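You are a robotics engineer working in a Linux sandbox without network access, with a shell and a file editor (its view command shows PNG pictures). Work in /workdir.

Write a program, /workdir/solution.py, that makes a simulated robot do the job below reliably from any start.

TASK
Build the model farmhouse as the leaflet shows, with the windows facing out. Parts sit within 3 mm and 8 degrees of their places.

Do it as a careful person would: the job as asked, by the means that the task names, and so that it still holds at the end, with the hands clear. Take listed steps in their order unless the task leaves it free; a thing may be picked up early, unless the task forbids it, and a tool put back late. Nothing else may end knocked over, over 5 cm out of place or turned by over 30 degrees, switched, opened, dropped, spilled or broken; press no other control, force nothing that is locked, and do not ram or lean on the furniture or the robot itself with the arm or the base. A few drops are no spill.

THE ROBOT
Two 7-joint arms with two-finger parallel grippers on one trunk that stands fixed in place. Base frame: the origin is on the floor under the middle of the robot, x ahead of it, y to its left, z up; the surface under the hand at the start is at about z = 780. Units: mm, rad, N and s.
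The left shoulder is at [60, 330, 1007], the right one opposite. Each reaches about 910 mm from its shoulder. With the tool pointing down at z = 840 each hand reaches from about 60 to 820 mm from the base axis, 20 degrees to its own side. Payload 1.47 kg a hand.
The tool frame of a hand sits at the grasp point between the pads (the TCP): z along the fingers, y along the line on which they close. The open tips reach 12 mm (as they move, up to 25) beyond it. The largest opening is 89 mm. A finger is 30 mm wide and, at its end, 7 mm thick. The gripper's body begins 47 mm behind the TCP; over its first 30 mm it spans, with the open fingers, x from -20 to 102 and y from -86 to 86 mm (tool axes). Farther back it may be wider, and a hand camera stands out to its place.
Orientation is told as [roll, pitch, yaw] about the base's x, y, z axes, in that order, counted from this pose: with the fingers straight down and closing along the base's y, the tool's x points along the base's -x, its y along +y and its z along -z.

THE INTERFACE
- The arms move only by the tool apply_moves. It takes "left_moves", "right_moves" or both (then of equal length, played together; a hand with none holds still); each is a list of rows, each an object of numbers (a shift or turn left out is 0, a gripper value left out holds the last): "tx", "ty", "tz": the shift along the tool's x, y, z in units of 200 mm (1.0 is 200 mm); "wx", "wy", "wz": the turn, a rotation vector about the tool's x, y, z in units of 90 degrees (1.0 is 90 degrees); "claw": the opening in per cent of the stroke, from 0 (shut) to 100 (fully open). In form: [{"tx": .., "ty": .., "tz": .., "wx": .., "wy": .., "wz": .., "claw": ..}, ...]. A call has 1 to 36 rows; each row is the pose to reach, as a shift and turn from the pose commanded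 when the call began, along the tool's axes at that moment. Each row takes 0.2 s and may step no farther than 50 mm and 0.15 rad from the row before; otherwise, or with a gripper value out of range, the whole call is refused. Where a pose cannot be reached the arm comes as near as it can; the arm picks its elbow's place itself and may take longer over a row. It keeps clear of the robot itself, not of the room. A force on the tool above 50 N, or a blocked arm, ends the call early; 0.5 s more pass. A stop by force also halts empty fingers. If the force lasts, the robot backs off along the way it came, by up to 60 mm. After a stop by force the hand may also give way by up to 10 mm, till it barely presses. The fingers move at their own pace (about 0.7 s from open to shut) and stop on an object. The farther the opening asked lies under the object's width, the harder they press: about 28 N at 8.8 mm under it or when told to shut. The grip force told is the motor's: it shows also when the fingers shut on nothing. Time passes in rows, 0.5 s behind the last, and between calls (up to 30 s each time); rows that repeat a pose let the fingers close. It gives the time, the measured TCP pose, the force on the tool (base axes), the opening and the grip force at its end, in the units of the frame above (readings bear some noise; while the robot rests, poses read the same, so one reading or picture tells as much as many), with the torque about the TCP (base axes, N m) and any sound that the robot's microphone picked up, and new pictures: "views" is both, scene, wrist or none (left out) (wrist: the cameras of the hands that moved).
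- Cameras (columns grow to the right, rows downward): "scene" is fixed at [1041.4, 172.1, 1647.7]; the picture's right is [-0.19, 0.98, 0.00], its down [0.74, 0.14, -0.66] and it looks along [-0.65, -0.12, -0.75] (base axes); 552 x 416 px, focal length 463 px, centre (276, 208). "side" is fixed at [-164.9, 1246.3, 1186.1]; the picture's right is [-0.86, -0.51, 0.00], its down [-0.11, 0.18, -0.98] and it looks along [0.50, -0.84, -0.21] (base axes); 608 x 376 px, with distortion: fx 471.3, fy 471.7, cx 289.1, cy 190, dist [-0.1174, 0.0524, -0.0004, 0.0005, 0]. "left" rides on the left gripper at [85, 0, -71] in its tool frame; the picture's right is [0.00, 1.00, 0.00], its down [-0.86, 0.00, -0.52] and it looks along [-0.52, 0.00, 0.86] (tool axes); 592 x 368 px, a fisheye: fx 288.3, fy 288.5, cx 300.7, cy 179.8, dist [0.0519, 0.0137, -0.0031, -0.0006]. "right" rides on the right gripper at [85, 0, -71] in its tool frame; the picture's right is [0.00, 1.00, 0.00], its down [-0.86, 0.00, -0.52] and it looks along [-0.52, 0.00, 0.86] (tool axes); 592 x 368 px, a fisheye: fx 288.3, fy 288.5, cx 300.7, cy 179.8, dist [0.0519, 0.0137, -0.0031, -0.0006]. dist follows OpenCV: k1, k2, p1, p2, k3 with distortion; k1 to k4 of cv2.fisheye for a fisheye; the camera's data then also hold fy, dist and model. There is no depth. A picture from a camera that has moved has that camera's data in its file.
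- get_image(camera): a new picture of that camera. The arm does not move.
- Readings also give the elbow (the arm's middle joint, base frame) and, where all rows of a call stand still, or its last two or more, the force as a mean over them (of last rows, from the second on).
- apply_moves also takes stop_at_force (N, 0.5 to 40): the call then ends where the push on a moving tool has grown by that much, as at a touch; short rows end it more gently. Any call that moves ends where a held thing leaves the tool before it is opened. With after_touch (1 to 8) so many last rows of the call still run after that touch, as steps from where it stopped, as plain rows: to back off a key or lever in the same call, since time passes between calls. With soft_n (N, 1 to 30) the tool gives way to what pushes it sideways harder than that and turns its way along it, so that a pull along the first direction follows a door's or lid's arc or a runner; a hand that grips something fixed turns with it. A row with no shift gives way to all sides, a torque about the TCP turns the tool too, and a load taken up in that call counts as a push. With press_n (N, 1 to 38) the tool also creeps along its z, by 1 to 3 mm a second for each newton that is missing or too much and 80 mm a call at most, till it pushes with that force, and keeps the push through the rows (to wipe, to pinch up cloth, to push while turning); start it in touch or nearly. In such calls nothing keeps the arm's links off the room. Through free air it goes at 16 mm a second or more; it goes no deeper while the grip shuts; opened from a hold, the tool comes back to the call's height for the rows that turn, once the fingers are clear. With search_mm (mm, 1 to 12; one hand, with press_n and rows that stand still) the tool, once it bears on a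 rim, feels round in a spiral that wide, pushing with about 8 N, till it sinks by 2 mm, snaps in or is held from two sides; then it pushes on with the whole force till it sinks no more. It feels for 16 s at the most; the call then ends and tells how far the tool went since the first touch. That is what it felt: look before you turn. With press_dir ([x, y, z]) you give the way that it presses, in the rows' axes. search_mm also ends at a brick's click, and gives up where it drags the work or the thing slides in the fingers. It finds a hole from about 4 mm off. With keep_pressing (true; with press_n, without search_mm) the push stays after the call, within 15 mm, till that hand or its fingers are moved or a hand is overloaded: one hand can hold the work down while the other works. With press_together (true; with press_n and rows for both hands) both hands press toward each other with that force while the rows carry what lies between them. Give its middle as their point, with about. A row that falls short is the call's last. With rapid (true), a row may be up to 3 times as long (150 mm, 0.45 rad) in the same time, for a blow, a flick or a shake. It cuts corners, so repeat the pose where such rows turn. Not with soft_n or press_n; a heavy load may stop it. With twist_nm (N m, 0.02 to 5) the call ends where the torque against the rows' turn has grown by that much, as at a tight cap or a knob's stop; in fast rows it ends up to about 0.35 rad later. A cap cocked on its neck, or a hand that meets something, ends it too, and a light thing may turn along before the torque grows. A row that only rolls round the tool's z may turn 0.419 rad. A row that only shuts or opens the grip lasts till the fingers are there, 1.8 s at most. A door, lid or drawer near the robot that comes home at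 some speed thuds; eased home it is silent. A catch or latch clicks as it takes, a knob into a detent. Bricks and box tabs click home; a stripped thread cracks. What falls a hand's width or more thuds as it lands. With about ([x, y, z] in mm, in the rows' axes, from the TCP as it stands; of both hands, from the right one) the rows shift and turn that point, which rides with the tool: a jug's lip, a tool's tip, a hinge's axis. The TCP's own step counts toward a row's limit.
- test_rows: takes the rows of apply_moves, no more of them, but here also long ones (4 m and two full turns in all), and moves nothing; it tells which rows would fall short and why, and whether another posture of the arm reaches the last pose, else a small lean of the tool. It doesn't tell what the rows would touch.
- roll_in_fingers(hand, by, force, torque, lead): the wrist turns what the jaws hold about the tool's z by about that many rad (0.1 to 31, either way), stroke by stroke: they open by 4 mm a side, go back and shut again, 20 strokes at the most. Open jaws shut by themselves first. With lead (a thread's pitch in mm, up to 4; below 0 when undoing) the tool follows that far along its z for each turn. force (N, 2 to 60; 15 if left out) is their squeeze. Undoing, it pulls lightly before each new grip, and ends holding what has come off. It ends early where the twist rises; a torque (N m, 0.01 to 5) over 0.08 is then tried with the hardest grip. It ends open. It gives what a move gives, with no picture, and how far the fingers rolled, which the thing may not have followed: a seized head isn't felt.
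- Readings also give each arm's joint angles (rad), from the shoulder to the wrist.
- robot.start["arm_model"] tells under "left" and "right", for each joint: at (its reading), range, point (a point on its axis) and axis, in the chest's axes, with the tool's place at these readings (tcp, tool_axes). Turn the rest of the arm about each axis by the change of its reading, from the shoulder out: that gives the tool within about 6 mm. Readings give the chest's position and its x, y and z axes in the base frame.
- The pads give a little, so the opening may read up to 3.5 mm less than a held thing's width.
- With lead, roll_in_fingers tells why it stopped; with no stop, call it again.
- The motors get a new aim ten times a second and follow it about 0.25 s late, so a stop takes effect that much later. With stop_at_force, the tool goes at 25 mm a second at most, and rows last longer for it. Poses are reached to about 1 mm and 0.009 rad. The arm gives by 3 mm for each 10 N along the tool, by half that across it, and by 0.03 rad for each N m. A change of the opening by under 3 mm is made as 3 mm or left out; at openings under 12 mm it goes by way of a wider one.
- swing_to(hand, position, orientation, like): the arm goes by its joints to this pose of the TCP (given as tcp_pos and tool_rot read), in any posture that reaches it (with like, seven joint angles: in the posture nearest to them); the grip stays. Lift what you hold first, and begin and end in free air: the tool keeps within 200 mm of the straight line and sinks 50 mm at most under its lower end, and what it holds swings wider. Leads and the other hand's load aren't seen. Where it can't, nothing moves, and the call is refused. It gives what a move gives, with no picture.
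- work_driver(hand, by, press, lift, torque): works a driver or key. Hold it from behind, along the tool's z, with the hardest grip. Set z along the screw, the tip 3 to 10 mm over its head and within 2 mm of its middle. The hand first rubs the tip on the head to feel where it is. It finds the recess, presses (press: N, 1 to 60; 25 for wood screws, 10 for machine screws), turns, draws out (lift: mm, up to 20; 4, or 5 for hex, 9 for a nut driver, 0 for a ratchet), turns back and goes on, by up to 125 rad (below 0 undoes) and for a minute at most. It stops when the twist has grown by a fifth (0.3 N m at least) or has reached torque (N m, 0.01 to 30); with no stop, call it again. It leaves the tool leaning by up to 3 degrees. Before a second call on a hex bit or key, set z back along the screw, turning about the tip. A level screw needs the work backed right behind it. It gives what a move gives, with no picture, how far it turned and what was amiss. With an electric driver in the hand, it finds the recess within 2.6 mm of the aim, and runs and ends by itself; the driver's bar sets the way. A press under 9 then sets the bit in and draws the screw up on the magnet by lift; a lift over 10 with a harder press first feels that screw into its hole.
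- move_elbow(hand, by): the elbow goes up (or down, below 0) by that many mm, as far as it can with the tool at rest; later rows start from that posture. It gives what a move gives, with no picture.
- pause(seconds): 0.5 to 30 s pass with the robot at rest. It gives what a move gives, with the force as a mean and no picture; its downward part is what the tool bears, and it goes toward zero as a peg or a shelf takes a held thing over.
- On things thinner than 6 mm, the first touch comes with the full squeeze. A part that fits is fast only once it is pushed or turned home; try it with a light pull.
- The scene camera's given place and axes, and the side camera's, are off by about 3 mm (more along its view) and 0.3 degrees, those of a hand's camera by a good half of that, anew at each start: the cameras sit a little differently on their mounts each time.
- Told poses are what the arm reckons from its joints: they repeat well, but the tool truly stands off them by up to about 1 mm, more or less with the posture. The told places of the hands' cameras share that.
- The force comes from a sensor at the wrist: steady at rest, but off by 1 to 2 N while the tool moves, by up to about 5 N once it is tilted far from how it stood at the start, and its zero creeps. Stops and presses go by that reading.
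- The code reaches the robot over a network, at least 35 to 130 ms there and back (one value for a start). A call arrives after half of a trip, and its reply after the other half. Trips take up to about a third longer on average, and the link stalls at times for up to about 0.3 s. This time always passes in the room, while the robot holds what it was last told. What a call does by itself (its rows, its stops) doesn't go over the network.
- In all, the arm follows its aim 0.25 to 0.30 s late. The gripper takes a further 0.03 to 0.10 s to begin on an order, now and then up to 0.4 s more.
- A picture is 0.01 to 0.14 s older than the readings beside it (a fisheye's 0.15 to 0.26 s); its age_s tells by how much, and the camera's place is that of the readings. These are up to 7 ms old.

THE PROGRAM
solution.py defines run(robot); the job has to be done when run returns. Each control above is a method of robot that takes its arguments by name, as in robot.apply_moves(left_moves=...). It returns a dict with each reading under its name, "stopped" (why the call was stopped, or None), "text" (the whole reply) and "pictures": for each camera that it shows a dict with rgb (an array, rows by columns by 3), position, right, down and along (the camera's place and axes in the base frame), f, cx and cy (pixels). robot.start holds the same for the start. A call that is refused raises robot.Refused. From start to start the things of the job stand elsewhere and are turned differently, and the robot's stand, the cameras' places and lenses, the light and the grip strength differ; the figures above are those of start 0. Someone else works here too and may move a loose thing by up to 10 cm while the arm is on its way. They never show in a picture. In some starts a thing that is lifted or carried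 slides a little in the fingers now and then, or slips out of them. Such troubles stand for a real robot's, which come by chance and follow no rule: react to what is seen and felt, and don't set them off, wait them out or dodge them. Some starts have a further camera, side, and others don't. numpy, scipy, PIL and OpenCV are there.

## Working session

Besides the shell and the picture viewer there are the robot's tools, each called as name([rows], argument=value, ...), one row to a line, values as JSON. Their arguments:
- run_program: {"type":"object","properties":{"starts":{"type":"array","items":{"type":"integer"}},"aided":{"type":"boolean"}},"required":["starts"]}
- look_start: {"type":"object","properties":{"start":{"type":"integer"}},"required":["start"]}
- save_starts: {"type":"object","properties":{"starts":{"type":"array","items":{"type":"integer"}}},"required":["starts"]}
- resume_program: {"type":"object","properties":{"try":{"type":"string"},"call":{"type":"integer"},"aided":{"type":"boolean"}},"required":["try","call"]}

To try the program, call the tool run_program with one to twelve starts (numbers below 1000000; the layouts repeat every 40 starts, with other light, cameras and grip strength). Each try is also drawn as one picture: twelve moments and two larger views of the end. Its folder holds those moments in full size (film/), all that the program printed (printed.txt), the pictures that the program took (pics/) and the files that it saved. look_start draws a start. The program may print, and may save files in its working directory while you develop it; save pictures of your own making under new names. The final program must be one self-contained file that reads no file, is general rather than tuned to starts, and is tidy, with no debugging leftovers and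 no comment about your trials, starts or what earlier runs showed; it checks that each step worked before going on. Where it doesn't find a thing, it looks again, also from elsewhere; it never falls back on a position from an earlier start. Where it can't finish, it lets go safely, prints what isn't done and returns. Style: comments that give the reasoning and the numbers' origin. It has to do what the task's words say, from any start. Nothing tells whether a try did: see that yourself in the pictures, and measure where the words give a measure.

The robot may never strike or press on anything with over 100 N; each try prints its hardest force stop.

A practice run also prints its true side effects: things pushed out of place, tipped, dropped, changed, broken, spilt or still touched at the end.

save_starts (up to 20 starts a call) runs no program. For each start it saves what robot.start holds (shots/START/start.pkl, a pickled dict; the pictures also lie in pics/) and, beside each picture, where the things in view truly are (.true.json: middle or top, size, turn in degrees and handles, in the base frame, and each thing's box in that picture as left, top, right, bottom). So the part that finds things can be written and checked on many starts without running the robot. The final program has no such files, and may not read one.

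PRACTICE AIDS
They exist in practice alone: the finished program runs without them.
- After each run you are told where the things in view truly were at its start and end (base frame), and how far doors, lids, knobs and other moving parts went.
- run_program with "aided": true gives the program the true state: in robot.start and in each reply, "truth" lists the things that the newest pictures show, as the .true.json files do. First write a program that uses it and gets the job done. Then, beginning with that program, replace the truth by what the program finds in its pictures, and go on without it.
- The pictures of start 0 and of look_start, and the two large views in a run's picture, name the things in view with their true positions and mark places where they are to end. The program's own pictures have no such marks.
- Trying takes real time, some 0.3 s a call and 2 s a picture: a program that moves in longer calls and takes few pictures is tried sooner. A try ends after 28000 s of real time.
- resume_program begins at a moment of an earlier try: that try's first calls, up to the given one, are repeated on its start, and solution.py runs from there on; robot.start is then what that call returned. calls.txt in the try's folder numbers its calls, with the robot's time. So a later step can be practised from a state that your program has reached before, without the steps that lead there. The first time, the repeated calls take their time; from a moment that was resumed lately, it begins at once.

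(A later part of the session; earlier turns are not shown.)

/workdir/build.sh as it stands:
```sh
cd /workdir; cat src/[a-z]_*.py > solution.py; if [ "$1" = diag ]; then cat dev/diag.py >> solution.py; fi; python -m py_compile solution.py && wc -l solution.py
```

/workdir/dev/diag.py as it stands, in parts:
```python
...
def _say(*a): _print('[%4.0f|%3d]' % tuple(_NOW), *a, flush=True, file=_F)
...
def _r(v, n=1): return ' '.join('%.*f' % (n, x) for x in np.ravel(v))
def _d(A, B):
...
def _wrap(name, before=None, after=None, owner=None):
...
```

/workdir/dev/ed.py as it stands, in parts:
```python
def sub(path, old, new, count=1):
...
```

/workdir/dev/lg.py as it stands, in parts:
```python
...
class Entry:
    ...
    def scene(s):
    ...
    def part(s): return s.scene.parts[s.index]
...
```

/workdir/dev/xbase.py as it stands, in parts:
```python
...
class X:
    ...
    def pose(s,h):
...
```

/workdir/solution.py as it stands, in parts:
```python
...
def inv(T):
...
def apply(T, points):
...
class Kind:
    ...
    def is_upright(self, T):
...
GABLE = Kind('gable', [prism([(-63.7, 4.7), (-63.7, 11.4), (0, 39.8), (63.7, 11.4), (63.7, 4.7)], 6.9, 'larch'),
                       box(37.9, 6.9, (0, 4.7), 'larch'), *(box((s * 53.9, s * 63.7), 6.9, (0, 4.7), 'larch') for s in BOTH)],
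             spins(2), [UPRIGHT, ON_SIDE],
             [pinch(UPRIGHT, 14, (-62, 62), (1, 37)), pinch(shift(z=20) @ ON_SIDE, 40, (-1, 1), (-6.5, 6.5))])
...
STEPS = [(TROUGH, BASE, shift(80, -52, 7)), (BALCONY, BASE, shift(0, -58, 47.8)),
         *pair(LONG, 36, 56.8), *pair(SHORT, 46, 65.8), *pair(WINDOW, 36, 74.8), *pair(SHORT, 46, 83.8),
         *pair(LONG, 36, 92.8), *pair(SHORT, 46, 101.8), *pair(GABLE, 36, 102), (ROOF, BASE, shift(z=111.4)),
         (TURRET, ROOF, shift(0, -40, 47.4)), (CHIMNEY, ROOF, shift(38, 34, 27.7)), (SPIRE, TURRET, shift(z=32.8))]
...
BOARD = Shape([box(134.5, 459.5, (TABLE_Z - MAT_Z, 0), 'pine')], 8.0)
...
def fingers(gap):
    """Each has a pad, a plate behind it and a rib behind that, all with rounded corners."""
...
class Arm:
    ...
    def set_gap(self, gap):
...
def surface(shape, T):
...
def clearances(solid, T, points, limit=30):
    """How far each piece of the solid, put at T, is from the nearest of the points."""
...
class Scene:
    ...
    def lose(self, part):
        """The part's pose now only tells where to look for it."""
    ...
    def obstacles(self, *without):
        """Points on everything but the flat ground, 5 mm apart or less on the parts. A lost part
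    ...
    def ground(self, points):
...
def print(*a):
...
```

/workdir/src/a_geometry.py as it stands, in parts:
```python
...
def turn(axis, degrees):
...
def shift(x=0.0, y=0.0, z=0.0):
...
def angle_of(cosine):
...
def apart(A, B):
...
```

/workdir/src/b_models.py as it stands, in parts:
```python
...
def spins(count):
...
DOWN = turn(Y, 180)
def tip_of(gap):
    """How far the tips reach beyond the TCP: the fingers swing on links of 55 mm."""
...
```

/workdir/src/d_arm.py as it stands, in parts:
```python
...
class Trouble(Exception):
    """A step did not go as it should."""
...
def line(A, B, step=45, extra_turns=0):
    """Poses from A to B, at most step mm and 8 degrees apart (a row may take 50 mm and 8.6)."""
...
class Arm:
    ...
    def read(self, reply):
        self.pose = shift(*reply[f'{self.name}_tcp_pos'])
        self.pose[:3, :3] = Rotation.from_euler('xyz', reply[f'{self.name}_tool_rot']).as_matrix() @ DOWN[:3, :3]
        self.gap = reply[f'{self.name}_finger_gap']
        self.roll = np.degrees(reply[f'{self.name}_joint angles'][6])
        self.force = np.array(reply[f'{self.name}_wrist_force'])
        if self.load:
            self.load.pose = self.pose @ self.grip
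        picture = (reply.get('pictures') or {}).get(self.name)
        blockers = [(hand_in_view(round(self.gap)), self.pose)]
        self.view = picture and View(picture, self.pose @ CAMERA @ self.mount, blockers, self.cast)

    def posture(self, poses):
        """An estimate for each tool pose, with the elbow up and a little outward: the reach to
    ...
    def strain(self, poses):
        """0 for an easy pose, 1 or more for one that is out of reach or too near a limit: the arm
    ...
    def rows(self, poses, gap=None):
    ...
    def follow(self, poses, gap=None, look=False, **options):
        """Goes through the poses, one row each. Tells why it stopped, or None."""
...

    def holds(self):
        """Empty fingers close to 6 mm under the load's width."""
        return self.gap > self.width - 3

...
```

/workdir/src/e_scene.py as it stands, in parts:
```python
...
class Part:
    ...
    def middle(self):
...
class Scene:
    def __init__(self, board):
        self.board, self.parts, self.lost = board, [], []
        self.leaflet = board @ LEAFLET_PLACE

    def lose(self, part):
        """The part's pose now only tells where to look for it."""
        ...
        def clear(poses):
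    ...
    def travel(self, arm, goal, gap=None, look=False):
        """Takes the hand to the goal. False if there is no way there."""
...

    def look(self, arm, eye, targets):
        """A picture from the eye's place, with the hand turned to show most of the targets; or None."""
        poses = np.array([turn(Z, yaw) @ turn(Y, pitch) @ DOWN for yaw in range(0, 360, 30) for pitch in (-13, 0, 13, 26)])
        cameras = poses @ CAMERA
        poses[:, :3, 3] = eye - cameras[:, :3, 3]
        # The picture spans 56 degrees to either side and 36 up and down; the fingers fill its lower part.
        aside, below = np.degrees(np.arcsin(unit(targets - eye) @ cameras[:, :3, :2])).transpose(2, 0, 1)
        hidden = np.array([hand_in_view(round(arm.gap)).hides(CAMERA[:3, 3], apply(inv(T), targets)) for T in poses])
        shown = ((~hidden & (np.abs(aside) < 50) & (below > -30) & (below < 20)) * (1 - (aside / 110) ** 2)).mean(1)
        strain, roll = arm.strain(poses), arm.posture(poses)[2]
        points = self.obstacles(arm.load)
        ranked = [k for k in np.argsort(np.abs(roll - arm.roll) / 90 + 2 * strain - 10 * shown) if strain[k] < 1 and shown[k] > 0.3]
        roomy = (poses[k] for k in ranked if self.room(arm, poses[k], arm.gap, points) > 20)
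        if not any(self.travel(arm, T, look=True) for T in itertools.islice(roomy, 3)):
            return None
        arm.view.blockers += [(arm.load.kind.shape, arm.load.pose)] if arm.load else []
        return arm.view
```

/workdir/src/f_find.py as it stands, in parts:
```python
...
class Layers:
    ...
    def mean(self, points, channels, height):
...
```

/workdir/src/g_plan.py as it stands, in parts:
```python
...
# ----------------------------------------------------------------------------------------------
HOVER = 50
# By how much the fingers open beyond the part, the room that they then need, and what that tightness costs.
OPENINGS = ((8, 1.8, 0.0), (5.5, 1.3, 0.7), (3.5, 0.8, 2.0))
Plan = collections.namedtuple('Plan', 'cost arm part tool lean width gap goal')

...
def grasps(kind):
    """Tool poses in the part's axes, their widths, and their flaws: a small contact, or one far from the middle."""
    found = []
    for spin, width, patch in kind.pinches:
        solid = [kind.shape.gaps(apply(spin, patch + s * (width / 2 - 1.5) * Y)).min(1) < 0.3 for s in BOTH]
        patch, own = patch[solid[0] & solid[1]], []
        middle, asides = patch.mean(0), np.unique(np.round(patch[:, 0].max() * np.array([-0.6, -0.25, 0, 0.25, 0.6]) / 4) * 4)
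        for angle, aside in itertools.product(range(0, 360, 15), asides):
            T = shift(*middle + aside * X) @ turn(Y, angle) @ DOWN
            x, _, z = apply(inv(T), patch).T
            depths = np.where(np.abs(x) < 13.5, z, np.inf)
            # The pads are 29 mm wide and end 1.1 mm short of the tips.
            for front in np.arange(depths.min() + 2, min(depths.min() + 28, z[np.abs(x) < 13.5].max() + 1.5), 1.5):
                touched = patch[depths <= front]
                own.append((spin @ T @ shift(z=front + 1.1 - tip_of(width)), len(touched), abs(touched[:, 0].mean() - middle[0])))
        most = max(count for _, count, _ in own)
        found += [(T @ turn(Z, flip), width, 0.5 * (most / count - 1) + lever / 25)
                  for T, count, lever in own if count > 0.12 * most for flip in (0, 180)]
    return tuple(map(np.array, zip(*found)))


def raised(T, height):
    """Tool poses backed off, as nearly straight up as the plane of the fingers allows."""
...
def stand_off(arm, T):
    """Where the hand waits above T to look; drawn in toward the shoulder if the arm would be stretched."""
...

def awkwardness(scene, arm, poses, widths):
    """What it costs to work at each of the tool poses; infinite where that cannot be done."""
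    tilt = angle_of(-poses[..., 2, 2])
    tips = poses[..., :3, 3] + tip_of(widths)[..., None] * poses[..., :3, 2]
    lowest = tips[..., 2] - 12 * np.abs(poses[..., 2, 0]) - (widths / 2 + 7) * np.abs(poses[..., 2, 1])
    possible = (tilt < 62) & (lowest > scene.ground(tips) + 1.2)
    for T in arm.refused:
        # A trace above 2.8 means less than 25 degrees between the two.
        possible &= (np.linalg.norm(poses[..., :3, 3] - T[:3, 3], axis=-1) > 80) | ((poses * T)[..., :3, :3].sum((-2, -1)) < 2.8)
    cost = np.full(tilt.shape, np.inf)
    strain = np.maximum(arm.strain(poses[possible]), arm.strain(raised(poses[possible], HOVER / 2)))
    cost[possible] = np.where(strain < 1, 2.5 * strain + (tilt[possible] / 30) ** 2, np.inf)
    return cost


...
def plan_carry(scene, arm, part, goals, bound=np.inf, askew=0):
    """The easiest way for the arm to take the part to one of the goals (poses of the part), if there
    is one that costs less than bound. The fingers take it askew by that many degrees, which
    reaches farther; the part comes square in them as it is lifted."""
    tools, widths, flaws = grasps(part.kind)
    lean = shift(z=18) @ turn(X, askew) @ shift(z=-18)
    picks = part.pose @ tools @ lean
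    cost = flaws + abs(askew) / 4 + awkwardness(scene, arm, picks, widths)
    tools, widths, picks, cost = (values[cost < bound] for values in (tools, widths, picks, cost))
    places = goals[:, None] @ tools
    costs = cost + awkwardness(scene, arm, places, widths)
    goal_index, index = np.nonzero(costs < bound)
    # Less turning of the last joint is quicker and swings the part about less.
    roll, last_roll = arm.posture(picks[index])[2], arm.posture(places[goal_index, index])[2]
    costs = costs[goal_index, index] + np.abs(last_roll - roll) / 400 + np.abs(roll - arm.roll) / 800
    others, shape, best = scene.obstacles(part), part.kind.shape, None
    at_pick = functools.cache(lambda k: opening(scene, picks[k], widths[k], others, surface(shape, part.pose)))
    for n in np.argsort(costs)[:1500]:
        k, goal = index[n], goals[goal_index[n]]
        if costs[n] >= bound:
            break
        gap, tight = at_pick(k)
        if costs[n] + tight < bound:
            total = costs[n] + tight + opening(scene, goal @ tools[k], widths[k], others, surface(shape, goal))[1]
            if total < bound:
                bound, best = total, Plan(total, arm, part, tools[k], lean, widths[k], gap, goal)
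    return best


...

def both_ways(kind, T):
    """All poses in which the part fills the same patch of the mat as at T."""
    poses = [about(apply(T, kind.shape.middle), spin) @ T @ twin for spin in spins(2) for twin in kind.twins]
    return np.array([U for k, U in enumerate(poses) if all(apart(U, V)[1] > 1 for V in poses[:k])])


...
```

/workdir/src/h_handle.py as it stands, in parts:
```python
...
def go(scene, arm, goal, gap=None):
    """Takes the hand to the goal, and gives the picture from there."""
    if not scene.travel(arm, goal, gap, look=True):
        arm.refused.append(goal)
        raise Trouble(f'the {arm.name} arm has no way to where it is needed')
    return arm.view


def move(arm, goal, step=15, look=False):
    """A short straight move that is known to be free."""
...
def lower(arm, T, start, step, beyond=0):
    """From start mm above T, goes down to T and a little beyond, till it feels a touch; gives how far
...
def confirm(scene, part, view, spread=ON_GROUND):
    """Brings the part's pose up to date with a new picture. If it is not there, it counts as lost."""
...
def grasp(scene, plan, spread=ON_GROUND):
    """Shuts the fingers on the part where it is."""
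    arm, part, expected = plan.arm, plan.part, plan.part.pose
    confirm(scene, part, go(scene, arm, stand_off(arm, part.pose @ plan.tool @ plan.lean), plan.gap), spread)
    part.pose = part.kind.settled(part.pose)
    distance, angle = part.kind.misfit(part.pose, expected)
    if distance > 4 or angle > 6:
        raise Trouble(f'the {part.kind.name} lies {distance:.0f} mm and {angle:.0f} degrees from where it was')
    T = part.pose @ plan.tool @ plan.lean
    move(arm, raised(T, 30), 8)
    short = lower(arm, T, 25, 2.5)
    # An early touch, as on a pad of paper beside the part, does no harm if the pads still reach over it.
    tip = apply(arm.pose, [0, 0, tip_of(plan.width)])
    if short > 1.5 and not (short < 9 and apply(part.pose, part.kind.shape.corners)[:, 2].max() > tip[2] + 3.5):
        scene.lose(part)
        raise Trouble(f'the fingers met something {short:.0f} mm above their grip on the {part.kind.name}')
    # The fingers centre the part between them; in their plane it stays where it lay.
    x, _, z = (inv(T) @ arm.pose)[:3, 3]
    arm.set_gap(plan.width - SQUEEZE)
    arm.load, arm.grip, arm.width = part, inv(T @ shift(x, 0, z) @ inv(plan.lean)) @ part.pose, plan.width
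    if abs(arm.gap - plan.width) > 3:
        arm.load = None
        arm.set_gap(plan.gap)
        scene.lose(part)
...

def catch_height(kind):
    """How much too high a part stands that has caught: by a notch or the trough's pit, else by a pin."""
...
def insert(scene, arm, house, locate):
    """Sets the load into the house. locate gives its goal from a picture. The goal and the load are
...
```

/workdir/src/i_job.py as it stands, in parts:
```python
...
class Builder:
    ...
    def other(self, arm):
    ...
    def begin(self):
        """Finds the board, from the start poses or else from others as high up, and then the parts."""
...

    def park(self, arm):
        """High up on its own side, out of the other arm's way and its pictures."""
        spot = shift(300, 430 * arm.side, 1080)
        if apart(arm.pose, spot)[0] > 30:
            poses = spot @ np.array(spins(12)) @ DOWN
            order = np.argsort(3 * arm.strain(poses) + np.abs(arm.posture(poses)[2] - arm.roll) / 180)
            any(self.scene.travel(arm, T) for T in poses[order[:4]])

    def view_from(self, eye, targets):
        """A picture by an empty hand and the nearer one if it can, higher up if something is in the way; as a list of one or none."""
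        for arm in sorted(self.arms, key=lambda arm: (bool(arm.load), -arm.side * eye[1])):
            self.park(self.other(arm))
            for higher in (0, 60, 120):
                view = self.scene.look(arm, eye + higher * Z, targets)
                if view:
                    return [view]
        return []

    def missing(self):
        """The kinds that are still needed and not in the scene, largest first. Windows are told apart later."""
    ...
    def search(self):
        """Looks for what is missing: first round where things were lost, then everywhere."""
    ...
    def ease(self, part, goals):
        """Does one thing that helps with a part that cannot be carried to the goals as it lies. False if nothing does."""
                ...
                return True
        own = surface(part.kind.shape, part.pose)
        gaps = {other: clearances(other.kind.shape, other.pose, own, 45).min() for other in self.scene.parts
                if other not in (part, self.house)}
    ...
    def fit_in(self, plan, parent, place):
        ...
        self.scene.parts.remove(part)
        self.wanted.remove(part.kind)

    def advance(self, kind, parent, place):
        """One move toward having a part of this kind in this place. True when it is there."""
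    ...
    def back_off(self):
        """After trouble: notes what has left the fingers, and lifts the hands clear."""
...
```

View /tmp/a.png

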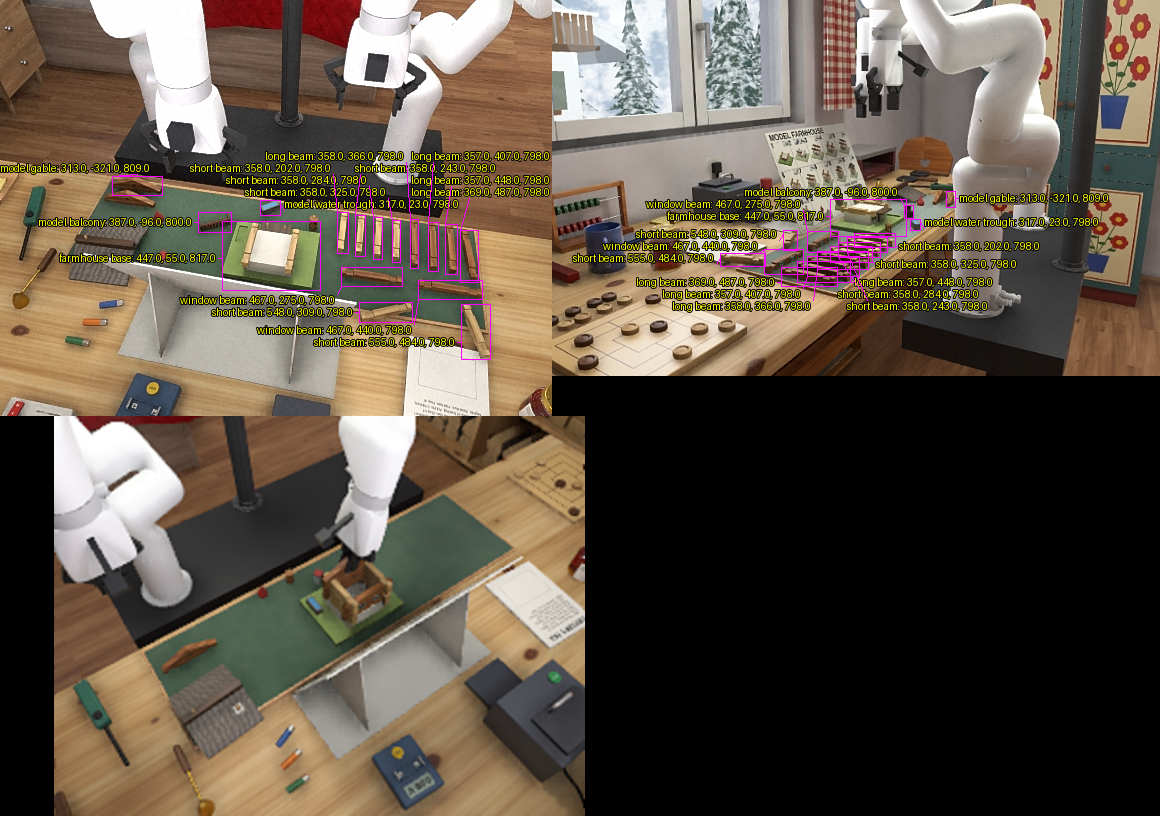

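```bash
cd /workdir && cat src/a_geometry.py src/b_models.py src/c_view.py src/d_arm.py > solution.py && cat >> solution.py <<'E'

def run(robot):
    J={}
    _am=robot.apply_moves
    def am(**k):
        r=_am(**k); J.update(r); return r
    robot.apply_moves=am
    arms=[Arm(robot,n) for n in ('left','right')]
    def show(a,tag):
        sp,b,ro,w,e=a.posture(a.pose)
        print(tag,a.name,a.pose[:3,3].round(),'q',np.degrees(J[a.name+'_joint angles']).round(),'elbow',np.round(J[a.name+'_elbow']),'est',e.round(),'spare %.0f'%sp)
    def goto(a,p,tag,pitch=0):
        P=shift(*p)@np.array(spins(12))@DOWN
        T=P[np.argmin(3*a.strain(P)+np.abs(a.posture(P)[2]-a.roll)/180)]
        for extra in (0,-1,1):
            L=line(a.pose,T,extra_turns=extra)
            if np.abs(np.diff([a.roll,*a.posture(L)[2]])).max()<120: break
        picked=np.unique(np.linspace(0,len(L)-1,36).round().astype(int))
        t=robot.test_rows(**a.rows(L[picked]))['text']
        if 'every row is in reach' not in t: print('REFUSED',tag,p,t[:200].split('(',1)[-1]); return
        s=a.follow(L); show(a,tag+(' STOP '+s if s else ''))
    rng=np.random.default_rng(int(abs(robot.start['left_tcp_pos'][0])*10))
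    for a in arms: goto(a,(150,700*a.side,1080),'park')
    for rep in range(2):
      for a in arms:
        for n in range(5):
            for m in range(3):
                while True:
                    p=np.array([rng.uniform(250,520),rng.uniform(-420,560)*a.side,rng.choice([900,980,1060])])
                    if a.strain(shift(*p)@np.array(spins(12))@DOWN).min()<0.6: break
                p[2]=max(p[2],1000 if p[0]>430 else 0)
                goto(a,p.round(),'work')
            goto(a,(150,700*a.side,1080),'park')
E
python -m py_compile solution.py
```

```text
(no output)
```

run_program(starts=[5])

```text
start 5: the program ran to its end; ended at 267 s after 164 calls; force stops 0; side effects: none; picture: runs/018_start5/film.png
truly, at the start (base frame, mm): farmhouse base middle [499.0, -55.0, 817.0], turned 0.0 degrees; model balcony middle [398.0, -236.0, 800.0], turned 125.0 degrees; model water trough middle [493.0, -206.0, 798.0], turned 3.0 degrees; long beam middle [412.0, 385.0, 798.0], turned 0.0 degrees; long beam middle [412.0, 344.0, 798.0], turned 0.0 degrees; short beam middle [381.0, 230.0, 798.0], turned 175.0 degrees; short beam middle [412.0, 180.0, 798.0], turned 0.0 degrees; window beam middle [521.0, 335.0, 798.0], turned -90.0 degrees; window beam middle [521.0, 155.0, 798.0], turned -89.0 degrees; short beam middle [347.0, -10.0, 798.0], turned -106.0 degrees; short beam middle [412.0, 98.0, 798.0], turned 0.0 degrees; long beam middle [412.0, 303.0, 798.0], turned 0.0 degrees; long beam middle [412.0, 262.0, 798.0], turned 0.0 degrees; short beam middle [600.0, 347.0, 798.0], turned 39.0 degrees; short beam middle [559.0, 118.0, 798.0], turned -87.0 degrees; model gable middle [366.0, -346.0, 809.0], turned -68.0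 degrees
truly, at the end (base frame, mm): farmhouse base middle [499.0, -55.0, 817.0], turned 0.0 degrees; model balcony middle [398.0, -236.0, 800.0], turned 125.0 degrees; model water trough middle [493.0, -206.0, 798.0], turned 3.0 degrees; long beam middle [412.0, 385.0, 798.0], turned 0.0 degrees; long beam middle [412.0, 344.0, 798.0], turned 0.0 degrees; short beam middle [381.0, 230.0, 798.0], turned 175.0 degrees; short beam middle [412.0, 180.0, 798.0], turned 0.0 degrees; window beam middle [521.0, 335.0, 798.0], turned -90.0 degrees; window beam middle [521.0, 155.0, 798.0], turned -89.0 degrees; short beam middle [347.0, -10.0, 798.0], turned -106.0 degrees; short beam middle [412.0, 98.0, 798.0], turned 0.0 degrees; long beam middle [412.0, 303.0, 798.0], turned 0.0 degrees; long beam middle [412.0, 262.0, 798.0], turned 0.0 degrees; short beam middle [600.0, 347.0, 798.0], turned 39.0 degrees; short beam middle [559.0, 118.0, 798.0], turned -87.0 degrees; model gable middle [366.0, -346.0, 809.0], turned -68.0 degrees
  18. -404. 1292.] est [  41. -431. 1287.] spare 300
work right [392. 181. 983.] q [ 62.  28.  -7.  78.   3.  75. -65.] elbow [ 151. -172. 1243.] est [ 181. -192. 1241.] spare 72
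work right [ 504. -418. 1061.] q [ 31.  -7. -40. 107.  -4.  78. -67.] elbow [  82. -356. 1303.] est [  78. -415. 1292.] spare 164
park right [ 151. -701. 1081.] q [ -2. -39. -52. 115. -30.  91. -47.] elbow [-102. -367. 1254.] est [  20. -295. 1300.] spare 205
work right [ 425.   27. 1057.] q [ 32.   7.  13.  94.  -2.  80. -44.] elbow [ 125. -275. 1292.] est [ 154. -301. 1288.] spare 120
work right [ 444.  211. 1003.] q [ 48.  45.  15.  46. -11.  89. -31.] elbow [ 213. -140. 1177.] est [ 212. -139. 1177.] spare 13
work right [ 323. -516. 1059.] q [  1. -35. -27. 129. -15.  83. -20.] elbow [ -71. -357. 1273.] est [ -72. -359. 1272.] spare 258
park right [ 150. -700. 1078.] q [-20. -29. -43. 117. -19.  85.   2.] elbow [ -54. -327. 1282.] est [  20. -293. 1300.] spare 208
work right [ 476. -126.  998.] q [ 19.  -2.   7. 114.   0.  68.  -4.] elbow [  96. -311. 1302.] est [ 130. -371. 1293.] spare 192
work right [251.  42. 899.] q [ 36.  -5.  26. 134.   3.  51.   1.] elbow [  63. -299. 1303.] est [ 107. -322. 1301.] spare 279
work right [356. 203. 901.] q [ 43.  32.  23.  86. -14.  64.   9.] elbow [ 190. -180. 1229.] est [ 177. -174. 1232.] spare 96
park right [ 147. -699. 1078.] q [ -8. -36. -50. 117. -27.  89.  39.] elbow [ -89. -350. 1264.] est [  21. -292. 1300.] spare 210
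work right [ 494. -116. 1061.] q [ 29.   1.  -3. 100.   0.  79.  26.] elbow [ 111. -305. 1299.] est [ 143. -358. 1292.] spare 140
work right [ 449. -373.  999.] q [ 15. -17. -19. 128.  -6.  68.  29.] elbow [  26. -357. 1301.] est [  26. -416. 1290.] spare 251
work right [ 369.  -25. 1058.] q [ 38.  -8.   6. 111.   1.  78.  14.] elbow [  63. -320. 1304.] est [ 106. -359. 1300.] spare 180
park right [ 149. -701. 1078.] q [ -2. -40. -53. 116. -30.  91.  43.] elbow [-104. -367. 1253.] est [  22. -295. 1300.] spare 208
work right [374. -56. 979.] q [ 35. -10.   6. 126.   1.  65.  40.] elbow [  56. -326. 1305.] est [ 102. -374. 1299.] spare 241
work right [ 387. -452.  899.] q [  7. -20. -27. 147. -11.  52.  19.] elbow [   5. -361. 1298.] est [  -5. -395. 1290.] spare 339
work right [ 478.  172. 1000.] q [47. 41.  6. 54. -4. 86. 22.] elbow [ 213. -158. 1195.] est [ 222. -164. 1194.] spare 23
park right [ 149. -701. 1080.] q [  3. -43. -54. 115. -34.  93.  46.] elbow [-117. -380. 1241.] est [  20. -294. 1300.] spare 207
```

```bash
cd /workdir && head -52 runs/018_start5/printed.txt | sed -E 's/ +/ /g; s/\. / /g; s/\.\]/]/g' | cut -c1-150
```

```text
park left [ 150 701 1080] q [ 13 -54 -54 114 -42 101 -96] elbow [-142 421 1206] est [ 20 295 1300] spare 206
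park right [ 149 -700 1080] q [ 10 -51 -54 114 -39 98 -99] elbow [-137 -408 1217] est [ 21 -294 1300] spare 207
work left [ 486 114 1002] q [ 51 0 -24 111 0 69 -93] elbow [ 108 305 1300] est [ 141 362 1292] spare 178
work left [ 441 424 1059] q [ 34 -23 -39 119 -14 80 -91] elbow [ 15 401 1293] est [ 14 414 1289] spare 211
work left [395 -19 899] q [ 61 7 -15 120 2 53 -105] elbow [ 114 260 1291] est [ 160 302 1286] spare 216
park left [ 150 702 1078] q [ 10 -50 -55 114 -39 98 -69] elbow [-135 409 1217] est [ 21 296 1300] spare 206
work left [ 278 -254 897] q [ 51 37 26 81 -16 67 -71] elbow [ 177 151 1214] est [ 149 142 1220] spare 82
work left [ 376 384 1057] q [ 7 -32 -13 131 -6 81 -93] elbow [ -50 354 1283] est [ -49 418 1270] spare 262
work left [451 202 999] q [ 21 -12 -3 124 -1 68 -101] elbow [ 52 336 1304] est [ 81 406 1294] spare 233
park left [ 151 699 1079] q [-18 -30 -45 117 -20 85 -87] elbow [ -59 331 1280] est [ 20 293 1300] spare 208
work left [306 -93 980] q [ 17 4 43 111 -3 66 -87] elbow [ 106 277 1296] est [ 126 288 1294] spare 181
work left [281 -19 901] q [ 16 -8 41 135 6 51 -97] elbow [ 51 297 1303] est [ 110 333 1300] spare 282
work left [ 484 479 1001] q [ -17 -5 -3 117 -0 68 -109] elbow [ 85 340 1303] est [ 64 416 1292] spare 202
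park left [ 152 701 1082] q [-45 -21 -25 117 -9 82 -97] elbow [ -0 303 1297] est [ 19 295 1300] spare 205
work left [ 279 -232 1058] q [ -75 -41 115 63 37 95 -130] elbow [ 52 114 1212] est [ 139 165 1242] spare 43
work left [ 376 -20 1061] q [ -43 -18 80 103 18 81 -146] elbow [ 36 236 1288] est [ 126 326 1297] spare 151
work left [ 254 0 1061] q [ -14 -39 53 119 31 88 -149] elbow [ -86 252 1254] est [ 74 388 1299] spare 219
park left [ 150 700 1081] q [ -46 -21 -25 117 -9 83 -128] elbow [ 2 302 1298] est [ 20 295 1300] spare 205
work left [436 358 999] q [ -16 -20 10 131 3 68 -127] elbow [ 15 307 1300] est [ 14 419 1288] spare 263
work left [ 267 330 1059] q [ -7 -55 4 143 3 92 -154] elbow [-149 302 1217] est [-121 465 1201] spare 318
work left [279 218 981] q [ 12 -49 11 153 9 76 -162] elbow [-123 359 1240] est [ -54 486 1233] spare 368
park left [ 150 700 1081] q [ -37 -23 -31 117 -12 83 -125] elbow [ -14 308 1294] est [ 20 295 1300] spare 205
work right [ 284 -256 1060] q [ 41 -51 -14 140 -11 90 -118] elbow [ -78 -469 1231] est [ -65 -487 1227] spare 307
work right [ 254 -160 980] q [ 56 -45 -11 151 -8 74 -130] elbow [ -29 -478 1250] est [ -14 -490 1247] spare 361
work right [348 219 981] q [ 65 30 -4 73 2 77 -119] elbow [ 144 -156 1233] est [ 169 -168 1232] spare 61
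park right [ 152 -701 1073] q [ 23 -65 -53 113 -50 110 -89] elbow [-156 -469 1158] est [ 21 -297 1300] spare 209
work right [ 360 -216 982] q [ 63 -37 -35 141 -21 72 -79] elbow [ 21 -471 1266] est [ 3 -443 1276] spare 316
work right [402 32 980] q [ 77 6 -32 109 4 66 -76] elbow [ 103 -265 1294] est [ 149 -306 1290] spare 172
work right [ 362 -543 901] q [ 35 -36 -65 141 -38 61 -65] elbow [ -39 -458 1257] est [ 1.000e+00 -3.800e+02 1.295e+03] spare 322
park right [ 151 -700 1079] q [ 2 -42 -54 115 -32 93 -45] elbow [-111 -377 1246] est [ 20 -296 1300] spare 206
work right [ 356 -230 980] q [ 40 -34 -18 144 -11 69 -61] elbow [ -23 -420 1278] est [ -10 -446 1272] spare 324
work right [ 496 -409 1000] q [ 28 -8 -37 118 -6 68 -66] elbow [ 76 -357 1303] est [ 71 -416 1292] spare 208
work right [ 328 -508 1059] q [ 17 -41 -36 129 -22 86 -70] elbow [ -83 -404 1257] est [ -72 -364 1272] spare 259
park right [ 151 -700 1081] q [ -5 -36 -51 115 -28 90 -50] elbow [ -91 -358 1262] est [ 20 -296 1300] spare 205
work right [ 411 -106 897] q [ 38 -5 -5 134 -1 50 -57] elbow [ 84 -317 1303] est [ 122 -372 1295] spare 279
work right [ 388 -297 1061] q [ 29 -31 -18 129 -9 81 -75] elbow [ -27 -397 1284] est [ -14 -437 1275] spare 253
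work right [ 417 -0 1059] q [ 45 1 -2 100 -0 79 -77] elbow [ 104 -289 1299] est [ 140 -323 1294] spare 140
park right [ 149 -698 1078] q [ 2 -43 -53 116 -33 94 -44] elbow [-117 -379 1241] est [ 20 -293 1300] spare 209
work right [ 371 -394 1059] q [ 29 -38 -30 130 -18 84 -53] elbow [ -53 -423 1266] est [ -53 -416 1268] spare 261
work right [ 415 -156 1060] q [ 47 -17 -17 118 -5 78 -59] elbow [ 45 -369 1302] est [ 71 -408 1294] spare 209
work right [399 41 981] q [ 55 6 -8 108 1 66 -73] elbow [ 112 -268 1293] est [ 150 -300 1289] spare 168
park right [ 152 -700 1080] q [ 10 -50 -55 114 -39 98 -39] elbow [-134 -409 1218] est [ 19 -295 1300] spare 207
work left [ 447 422 1000] q [ -8 -15 -5 127 -1 68 -132] elbow [ 34 330 1304] est [ 22 412 1291] spare 246
work left [ 466 317 1059] q [ 1 -14 1 116 0 78 -148] elbow [ 39 330 1304] est [ 51 418 1291] spare 201
work left [420 -89 901] q [ 28 21 25 103 -10 58 -124] elbow [ 182 241 1264] est [ 189 247 1262] spare 150
park left [ 151 702 1079] q [ -23 -27 -42 116 -18 85 -119] elbow [ -42 325 1287] est [ 20 297 1300] spare 205
work left [388 16 902] q [ 26 2 18 127 -1 52 -136] elbow [ 105 290 1299] est [ 144 328 1293] spare 244
work left [346 -24 900] q [ 29 2 22 127 -1 52 -128] elbow [ 102 284 1298] est [ 138 312 1294] spare 244
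work left [521 54 998] q [ 20 12 12 97 -2 71 -118] elbow [ 162 281 1282] est [ 187 318 1276] spare 128
park left [ 148 699 1083] q [ -19 -30 -43 117 -20 86 -118] elbow [ -57 327 1281] est [ 20 291 1299] spare 207
work left [ 371 52 1061] q [ 24 -12 16 114 3 78 -141] elbow [ 42 322 1304] est [ 95 376 1299] spare 192
work left [ 483 64 1061] q [ 19 4 14 97 -1 79 -117] elbow [ 123 295 1296] est [ 154 337 1290] spare 129
```

```bash
cd /workdir && cat dev/ed.py && python - <<'E'
import sys; sys.path.insert(0,'dev')
from ed import sub
# --- arm: joints, unwind
sub('src/d_arm.py', """        self.roll = np.degrees(reply[f'{self.name}_joint angles'][6])
""", """        self.swivel, self.roll = np.degrees(reply[f'{self.name}_joint angles'])[[0, 6]]
""")
sub('src/d_arm.py', """    def holds(self):
""", """    def swing(self, goal):
        \"\"\"Goes by the joints to the goal, which is to be near the parking spot, with the elbow up and outward.\"\"\"
        like = np.radians([0, -42, -54, 115, -32, 93, self.posture(goal)[2]])
        angles = Rotation.from_matrix((goal @ DOWN)[:3, :3]).as_euler('xyz')
        with contextlib.suppress(self.robot.Refused):
            self.read(self.robot.swing_to(hand=self.name, position=goal[:3, 3].tolist(), orientation=angles.tolist(), like=like.tolist()))

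    def holds(self):
""")
sub('src/e_scene.py', """    def look(self, arm, eye, targets):
""", """    def park(self, arm):
        \"\"\"High up and far out on its own side, clear of the other arm even when that reaches across. An arm's
        posture drifts with its moves, till the first joint is at its end; here there is room to set it right.\"\"\"
        spot = shift(150, 700 * arm.side, 1100)
        poses = spot @ np.array(spins(12)) @ DOWN
        poses = poses[np.argsort(3 * arm.strain(poses) + np.abs(arm.posture(poses)[2] - arm.roll) / 180)]
        if apart(arm.pose, spot)[0] > 30 and not any(self.travel(arm, T) for T in poses[:4]):
            # A swing sinks by 50 mm at most, so from this height it passes over the leaflet.
            arm.follow(line(arm.pose, shift(z=1150 - arm.pose[2, 3]) @ arm.pose, 25))
            if arm.pose[2, 3] > 1130:
                arm.swing(shift(z=50) @ poses[0])
                self.travel(arm, poses[0])
        if apart(arm.pose, spot)[0] > 30:
            raise Trouble(f'the {arm.name} arm cannot get out of the way')
        if abs(arm.swivel) > 35:
            arm.swing(arm.pose)

    def look(self, arm, eye, targets):
""")
s=open('src/i_job.py').read()
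a=s.index('    def park(self, arm):'); b=s.index('    def view_from')
s=s[:a]+s[b:]
s=s.replace('self.park(','self.scene.park(').replace('            self.scene.park(giver)','            scene.park(giver)')
open('src/i_job.py','w').write(s)
sub('src/h_handle.py', """    if not scene.travel(arm, goal, gap, look=True):
        arm.refused.append(goal)
        raise Trouble(f'the {arm.name} arm has no way to where it is needed')
    return arm.view
""", """    if not scene.travel(arm, goal, gap, look=True):
        scene.park(arm)
        if not scene.travel(arm, goal, gap, look=True):
            arm.refused.append(goal)
            raise Trouble(f'the {arm.name} arm has no way to where it is needed')
    return arm.view
""")
# --- grasp depth and tried grasps
sub('src/g_plan.py', """    \"\"\"Tool poses in the part's axes, their widths, and their flaws: a small contact, or one far from the middle.\"\"\"""",
"""    \"\"\"Tool poses in the part's axes, their widths, how deep the pads reach over the part, and
    their flaws: a small contact, or one far from the middle.\"\"\"""")
sub('src/g_plan.py', """np.arange(depths.min() + 2, min(""", """np.arange(depths.min() + LEAST_DEPTH, min(""")
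sub('src/g_plan.py', """                own.append((spin @ T @ shift(z=front + 1.1 - tip_of(width)), len(touched), abs(touched[:, 0].mean() - middle[0])))
        most = max(count for _, count, _ in own)
        found += [(T @ turn(Z, flip), width, 0.5 * (most / count - 1) + lever / 25)
                  for T, count, lever in own if count > 0.12 * most for flip in (0, 180)]
""", """                own.append((spin @ T @ shift(z=front + 1.1 - tip_of(width)), front - depths.min(), len(touched),
                            abs(touched[:, 0].mean() - middle[0])))
        most = max(count for _, _, count, _ in own)
        found += [(T @ turn(Z, flip), width, depth, 0.5 * (most / count - 1) + lever / 25)
                  for T, depth, count, lever in own if count > 0.12 * most for flip in (0, 180)]
""")
sub('src/g_plan.py', """HOVER = 50
""", """HOVER = 50
# The pads have to reach this far over a part: its height and the arm's are each known to 1 mm, and its edges are bevelled.
LEAST_DEPTH = 3.5
""")
sub('src/g_plan.py', """    tools, widths, flaws = grasps(part.kind)
    lean = shift(z=18) @ turn(X, askew) @ shift(z=-18)
    picks = part.pose @ tools @ lean
    cost = flaws + abs(askew) / 4 + awkwardness(scene, arm, picks, widths)
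""", """    tools, widths, depths, flaws = grasps(part.kind)
    lean = shift(z=18) @ turn(X, askew) @ shift(z=-18)
    picks = part.pose @ tools @ lean
    cost = flaws + abs(askew) / 4 + awkwardness(scene, arm, picks, widths) + staleness(scene, picks)
    cost[depths - widths / 2 * abs(np.sin(np.radians(askew))) < LEAST_DEPTH - 0.01] = np.inf
""")
sub('src/g_plan.py', """    tools, widths, flaws = grasps(part.kind)
    cost = flaws + awkwardness(scene, arm, part.pose @ tools, widths)
""", """    tools, widths, _, flaws = grasps(part.kind)
    cost = flaws + awkwardness(scene, arm, part.pose @ tools, widths) + staleness(scene, part.pose @ tools)
""")
sub('src/g_plan.py', """def awkwardness(scene, arm, poses, widths):""", """def alike(poses, T, distance, angle):
    turned = angle_of(((poses * T)[..., :3, :3].sum((-2, -1)) - 1) / 2)
    return (np.linalg.norm(poses[..., :3, 3] - T[:3, 3], axis=-1) < distance) & (turned < angle)


def staleness(scene, picks):
    \"\"\"A grasp that has led nowhere may have had bad luck; one that has done so twice is not tried again.\"\"\"
    count = sum((alike(picks, T @ spin, 15, 20) for T in scene.tried for spin in spins(2)), np.zeros(len(picks)))
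    return np.where(count > 1, np.inf, count)


def awkwardness(scene, arm, poses, widths):""")
sub('src/g_plan.py', """        # A trace above 2.8 means less than 25 degrees between the two.
        possible &= (np.linalg.norm(poses[..., :3, 3] - T[:3, 3], axis=-1) > 80) | ((poses * T)[..., :3, :3].sum((-2, -1)) < 2.8)
""", """        possible &= ~alike(poses, T, 80, 25)
""")
sub('src/e_scene.py', """        self.board, self.parts, self.lost = board, [], []
""", """        self.board, self.parts, self.lost = board, [], []
        # The tool poses of the grasps that were made since a part was last set in.
        self.tried = []
""")
sub('src/h_handle.py', """    move(arm, raised(T, 30), 8)
    short""", """    scene.tried.append(T)
    move(arm, raised(T, 30), 8)
    short""")
sub('src/i_job.py', """        self.wanted.remove(part.kind)
""", """        self.wanted.remove(part.kind)
        self.scene.tried.clear()
""")
E
grep -n "park" src/*.py; sed -n 1,12p runs/017_start6/diag.txt | cut -c1-150; grep -n "GRASP\|EASE" runs/017_start6/diag.txt | sed -n '13,22p' | cut -c1-160
```

```text
def sub(path, old, new, count=1):
    path='/workdir/'+path
    s=open(path).read(); assert s.count(old)>=1, (path, old[:70]); open(path,'w').write(s.replace(old,new,count))
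src/d_arm.py:113:        """Goes by the joints to the goal, which is to be near the parking spot, with the elbow up and outward."""
src/e_scene.py:140:    def park(self, arm):
src/h_handle.py:17:        scene.park(arm)
src/i_job.py:34:            self.scene.park(self.other(arm))
src/i_job.py:165:        self.scene.park(self.other(plan.arm))
src/i_job.py:194:            scene.park(giver)
src/i_job.py:201:        self.scene.park(self.other(arm))
src/i_job.py:317:                self.scene.park(arm)
[  46| 28] FIND 12 views; missing []
[  46| 28] GRASP left trough at 310 -284 799 cost 0.6 gap 54 tilt 0/0 lean 0 tip 4 0 6 -> 405 -17 796 real 167
[  81| 30]   confirm trough 0.44 0.2 0.4 -0.5 / 0.1 -1.2 0.1
[  86| 32]   lower -0.0 off 0.3 -0.6 0.0 / 0.1 0.1 -0.0 F 0.4 0.7 0.7 -
[  93| 36]   confirm base 0.70 0.6 -0.6 0.3 / 0.0 -0.2 -0.2
[  93| 36]   load 0.34 -0.3 -0.1 0.3 / -0.1 -0.1 0.1 gap 46.0
[  93| 36]   track 0.70 0.0 0.0 0.0 / 0.0 -0.0 -0.0
[  95| 37]   load 0.39 -0.0 -0.0 0.2 / 0.0 0.1 -0.1 gap 46.0
[  95| 37]   track 0.63 0.1 0.1 0.1 / 0.0 0.0 -0.0
[ 100| 39]   peck -0.1 tool-xy 0.2 0.4 yaw -0.3 row 16
[ 100| 39]   straight 0 -0.4 -0.2 -0.5 / 0.5 -0.2 -0.3 -> -0.4 -0.2 -0.5 / 0.5 -0.2 -0.3 F 0.4 0.4 0.8
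[ 105| 44]   track 0.73 0.3 -0.1 0.0 / 0.1 -0.0 -0.1
249:[ 707|349] GRASP left long beam at 353 375 798 cost 1.4 gap 22 tilt 15/15 lean 0 tip -1 0 -3 -> 492 63 882 real 1047
264:[ 749|370] GRASP right short beam at 353 253 797 cost 0.8 gap 22 tilt 0/0 lean 0 tip 0 0 -6 -> 457 17 891 real 1095
279:[ 786|391] GRASP left short beam at 353 334 798 cost 2.0 gap 22 tilt 15/15 lean 0 tip -1 0 -3 -> 456 109 891 real 1142
294:[ 822|410] GRASP left gable at 356 -119 808 cost 0.2 gap 22 tilt 0/0 lean 0 tip 0 0 8 -> 420 64 891 real 1186
309:[ 859|430] EASE gable 444 -428 787 up 0.00 1.00 -0.00
311:[ 864|432] GRASP right gable at 444 -428 787 cost 2.6 gap 48 tilt 0/0 lean 0 tip 0 3 20 -> 376 -133 796 real 1235
317:[ 896|450] EASE gable 445 -425 786 up 0.00 1.00 -0.00
319:[ 896|450] GRASP right gable at 445 -425 786 cost 2.8 gap 46 tilt 0/0 lean 0 tip 0 3 20 -> 376 -133 796 real 1282
326:[ 947|468] EASE gable 446 -422 786 up 0.00 1.00 -0.00
328:[ 947|468] GRASP right gable at 446 -422 786 cost 3.5 gap 48 tilt 10/0 lean 10 tip 0 0 20 -> 376 -133 796 real 1341
```

```bash
cd /workdir && python - <<'E'
import sys; sys.path.insert(0,'dev')
from ed import sub
sub('src/g_plan.py', """def both_ways(kind, T):""", """def plan_drag(scene, arms, part):
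    \"\"\"For a part that lies too close to the board's rim or to other things: an arm, a tool pose that has
    the shut fingers on its top, and the shift that draws it into more room. None if no shift does.\"\"\"
    shape, others = part.kind.shape, scene.obstacles(part)
    own = surface(shape, part.pose)
    centre, under = own.mean(0), own[:, 2].min() + 2
    top = np.array([*centre[:2], own[np.linalg.norm((own - centre)[:, :2], axis=1) < 14, 2].max()])

    def room(way):
        on_board = apply(inv(scene.board), own + way)
        if on_board[:, 0].min() < BOARD.low[0] - 15 or scene.ground(centre + way) < scene.ground(centre):
            return -np.inf
        return clearances(shape, shift(*way) @ part.pose, others[others[:, 2] > under]).min()

    now = room(np.zeros(3))
    ways = [way for way in 30 * np.array(spins(16))[:, :3, 0] if all(room(share * way) > min(now, 3) - 0.5 for share in (0.2, 0.5))]
    way = max(ways, key=lambda way: room(way) - way[0] / 10, default=None)
    if way is None or room(way) < now + 5:
        return None
    poses = np.array([shift(*top + 12 * np.sin(np.radians(lean)) * Z) @ spin @ turn(Y, lean) @ DOWN @ shift(z=-tip_of(0))
                      for spin in spins(12) for lean in (0, 20, 40)])
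    options = [(cost, arm, T) for arm in arms for T, cost in
               zip(poses, sum(awkwardness(scene, arm, at, np.zeros(len(poses))) for at in (poses, shift(*way) @ poses)) + staleness(scene, poses))]
    for cost, arm, T in sorted(options, key=first):
        if cost < np.inf and all(scene.room(arm, shift(*share * way) @ T, 0, others) > 2 for share in (0, 0.5, 1)):
            return arm, T, way
    return None


def both_ways(kind, T):""")
sub('src/h_handle.py', """def catch_height(kind):""", """def drag(scene, part, arm, T, way):
    \"\"\"Draws the part along the ground by the friction of the shut fingers.\"\"\"
    scene.park(scene.other(arm))
    confirm(scene, part, go(scene, arm, stand_off(arm, T), 40))
    scene.tried.append(T)
    arm.set_gap(0)
    move(arm, raised(T, 15), 8)
    if lower(arm, T, 8, 1, 6) > -5:
        arm.follow(line(arm.pose, shift(*way) @ arm.pose, 4), press_n=5, press_dir=(-arm.pose[2, :3]).tolist())
    move(arm, stand_off(arm, arm.pose))
    arm.set_gap(40)
    scene.lose(part)


def catch_height(kind):""")
sub('src/h_handle.py', """    scene.park(scene.other(arm))
    confirm(scene, part, go(scene, arm, stand_off(arm, T), 40))""", """    confirm(scene, part, go(scene, arm, stand_off(arm, T), 40))""")
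sub('src/i_job.py', """        own = surface(part.kind.shape, part.pose)
        gaps =""", """        plan = plan_drag(self.scene, self.arms, part)
        if plan:
            self.scene.park(self.other(plan[0]))
            drag(self.scene, part, *plan)
            return True
        own = surface(part.kind.shape, part.pose)
        gaps =""")
E
cat > dev/t_ease.py <<'E'

def _build(self):
    self.begin(); self.search()
    for arm in self.arms: self.scene.park(arm); _say('swivel', arm.swivel)
    goals = self.goals(*[s for s in STEPS if s[0] is GABLE][0])
    for n in range(5):
        if self.scene.lost: self.search()
        part = [p for p in self.scene.parts if p.kind is GABLE and not p.kind.is_upright(p.pose)]
        if not part: break
        try: _say('eased', self.ease(part[0], goals))
        except Trouble as t: print(t); self.back_off()
Builder.build = _build
E
cat >> dev/diag.py <<'E'
_wrap('drag', before=lambda scene, part, arm, T, way: _say('DRAG', part.kind.name, _r(part.middle, 0), arm.name, 'by', _r(way, 0), 'tilt %.0f' % angle_of(-T[2, 2])))
_wrap('swing', before=lambda self, goal: self.swivel, after=lambda c, r, self, goal: _say('  swing', self.name, '%.0f -> %.0f' % (c, self.swivel), _d(self.pose, goal)), owner=Arm)
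E
bash build.sh diag && cat dev/t_ease.py >> solution.py
```

```text
2034 solution.py
```

run_program(starts=[6])

```text
start 6: the program ran to its end; ended at 172 s after 72 calls; force stops 0; side effects: farm gable on the floor; picture: runs/019_start6/film.png
truly, at the start (base frame, mm): farmhouse base middle [443.0, 64.0, 817.0], turned -90.0 degrees; model balcony middle [302.0, 121.0, 800.0], turned 172.0 degrees; model water trough middle [310.0, -284.0, 798.0], turned 175.0 degrees; long beam middle [352.0, 498.0, 798.0], turned 0.0 degrees; long beam middle [352.0, 457.0, 798.0], turned 0.0 degrees; short beam middle [353.0, 334.0, 798.0], turned 0.0 degrees; short beam middle [330.0, 288.0, 798.0], turned 172.0 degrees; window beam middle [461.0, 449.0, 798.0], turned -90.0 degrees; window beam middle [462.0, 284.0, 798.0], turned -90.0 degrees; short beam middle [353.0, 252.0, 798.0], turned 0.0 degrees; short beam middle [353.0, 211.0, 798.0], turned 0.0 degrees; long beam middle [352.0, 416.0, 798.0], turned 0.0 degrees; long beam middle [352.0, 375.0, 798.0], turned 0.0 degrees; short beam middle [536.0, 460.0, 798.0], turned 149.0 degrees; short beam middle [536.0, 310.0, 798.0], turned -19.0 degrees; model gable middle [444.0, -428.0, 787.0], turned -175.0 degrees
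truly, at the end (base frame, mm): farmhouse base middle [443.0, 64.0, 817.0], turned -90.0 degrees; model balcony middle [302.0, 121.0, 800.0], turned 172.0 degrees; model water trough middle [310.0, -284.0, 798.0], turned 175.0 degrees; long beam middle [352.0, 498.0, 798.0], turned 0.0 degrees; long beam middle [352.0, 457.0, 798.0], turned 0.0 degrees; short beam middle [353.0, 334.0, 798.0], turned 0.0 degrees; short beam middle [330.0, 288.0, 798.0], turned 172.0 degrees; window beam middle [461.0, 449.0, 798.0], turned -90.0 degrees; window beam middle [462.0, 284.0, 798.0], turned -90.0 degrees; short beam middle [353.0, 252.0, 798.0], turned 0.0 degrees; short beam middle [353.0, 211.0, 798.0], turned 0.0 degrees; long beam middle [352.0, 416.0, 798.0], turned 0.0 degrees; long beam middle [352.0, 375.0, 798.0], turned 0.0 degrees; short beam middle [536.0, 460.0, 798.0], turned 149.0 degrees; short beam middle [536.0, 310.0, 798.0], turned -19.0 degrees; model gable middle [134.0, 765.0, 7.0], turned -15.0 degrees
[56] the left arm has no way to where it is needed
[58] the gable is no longer where it was
[60] the gable is no longer where it was
[62] the gable is no longer where it was
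[71] the gable is no longer where it was
```

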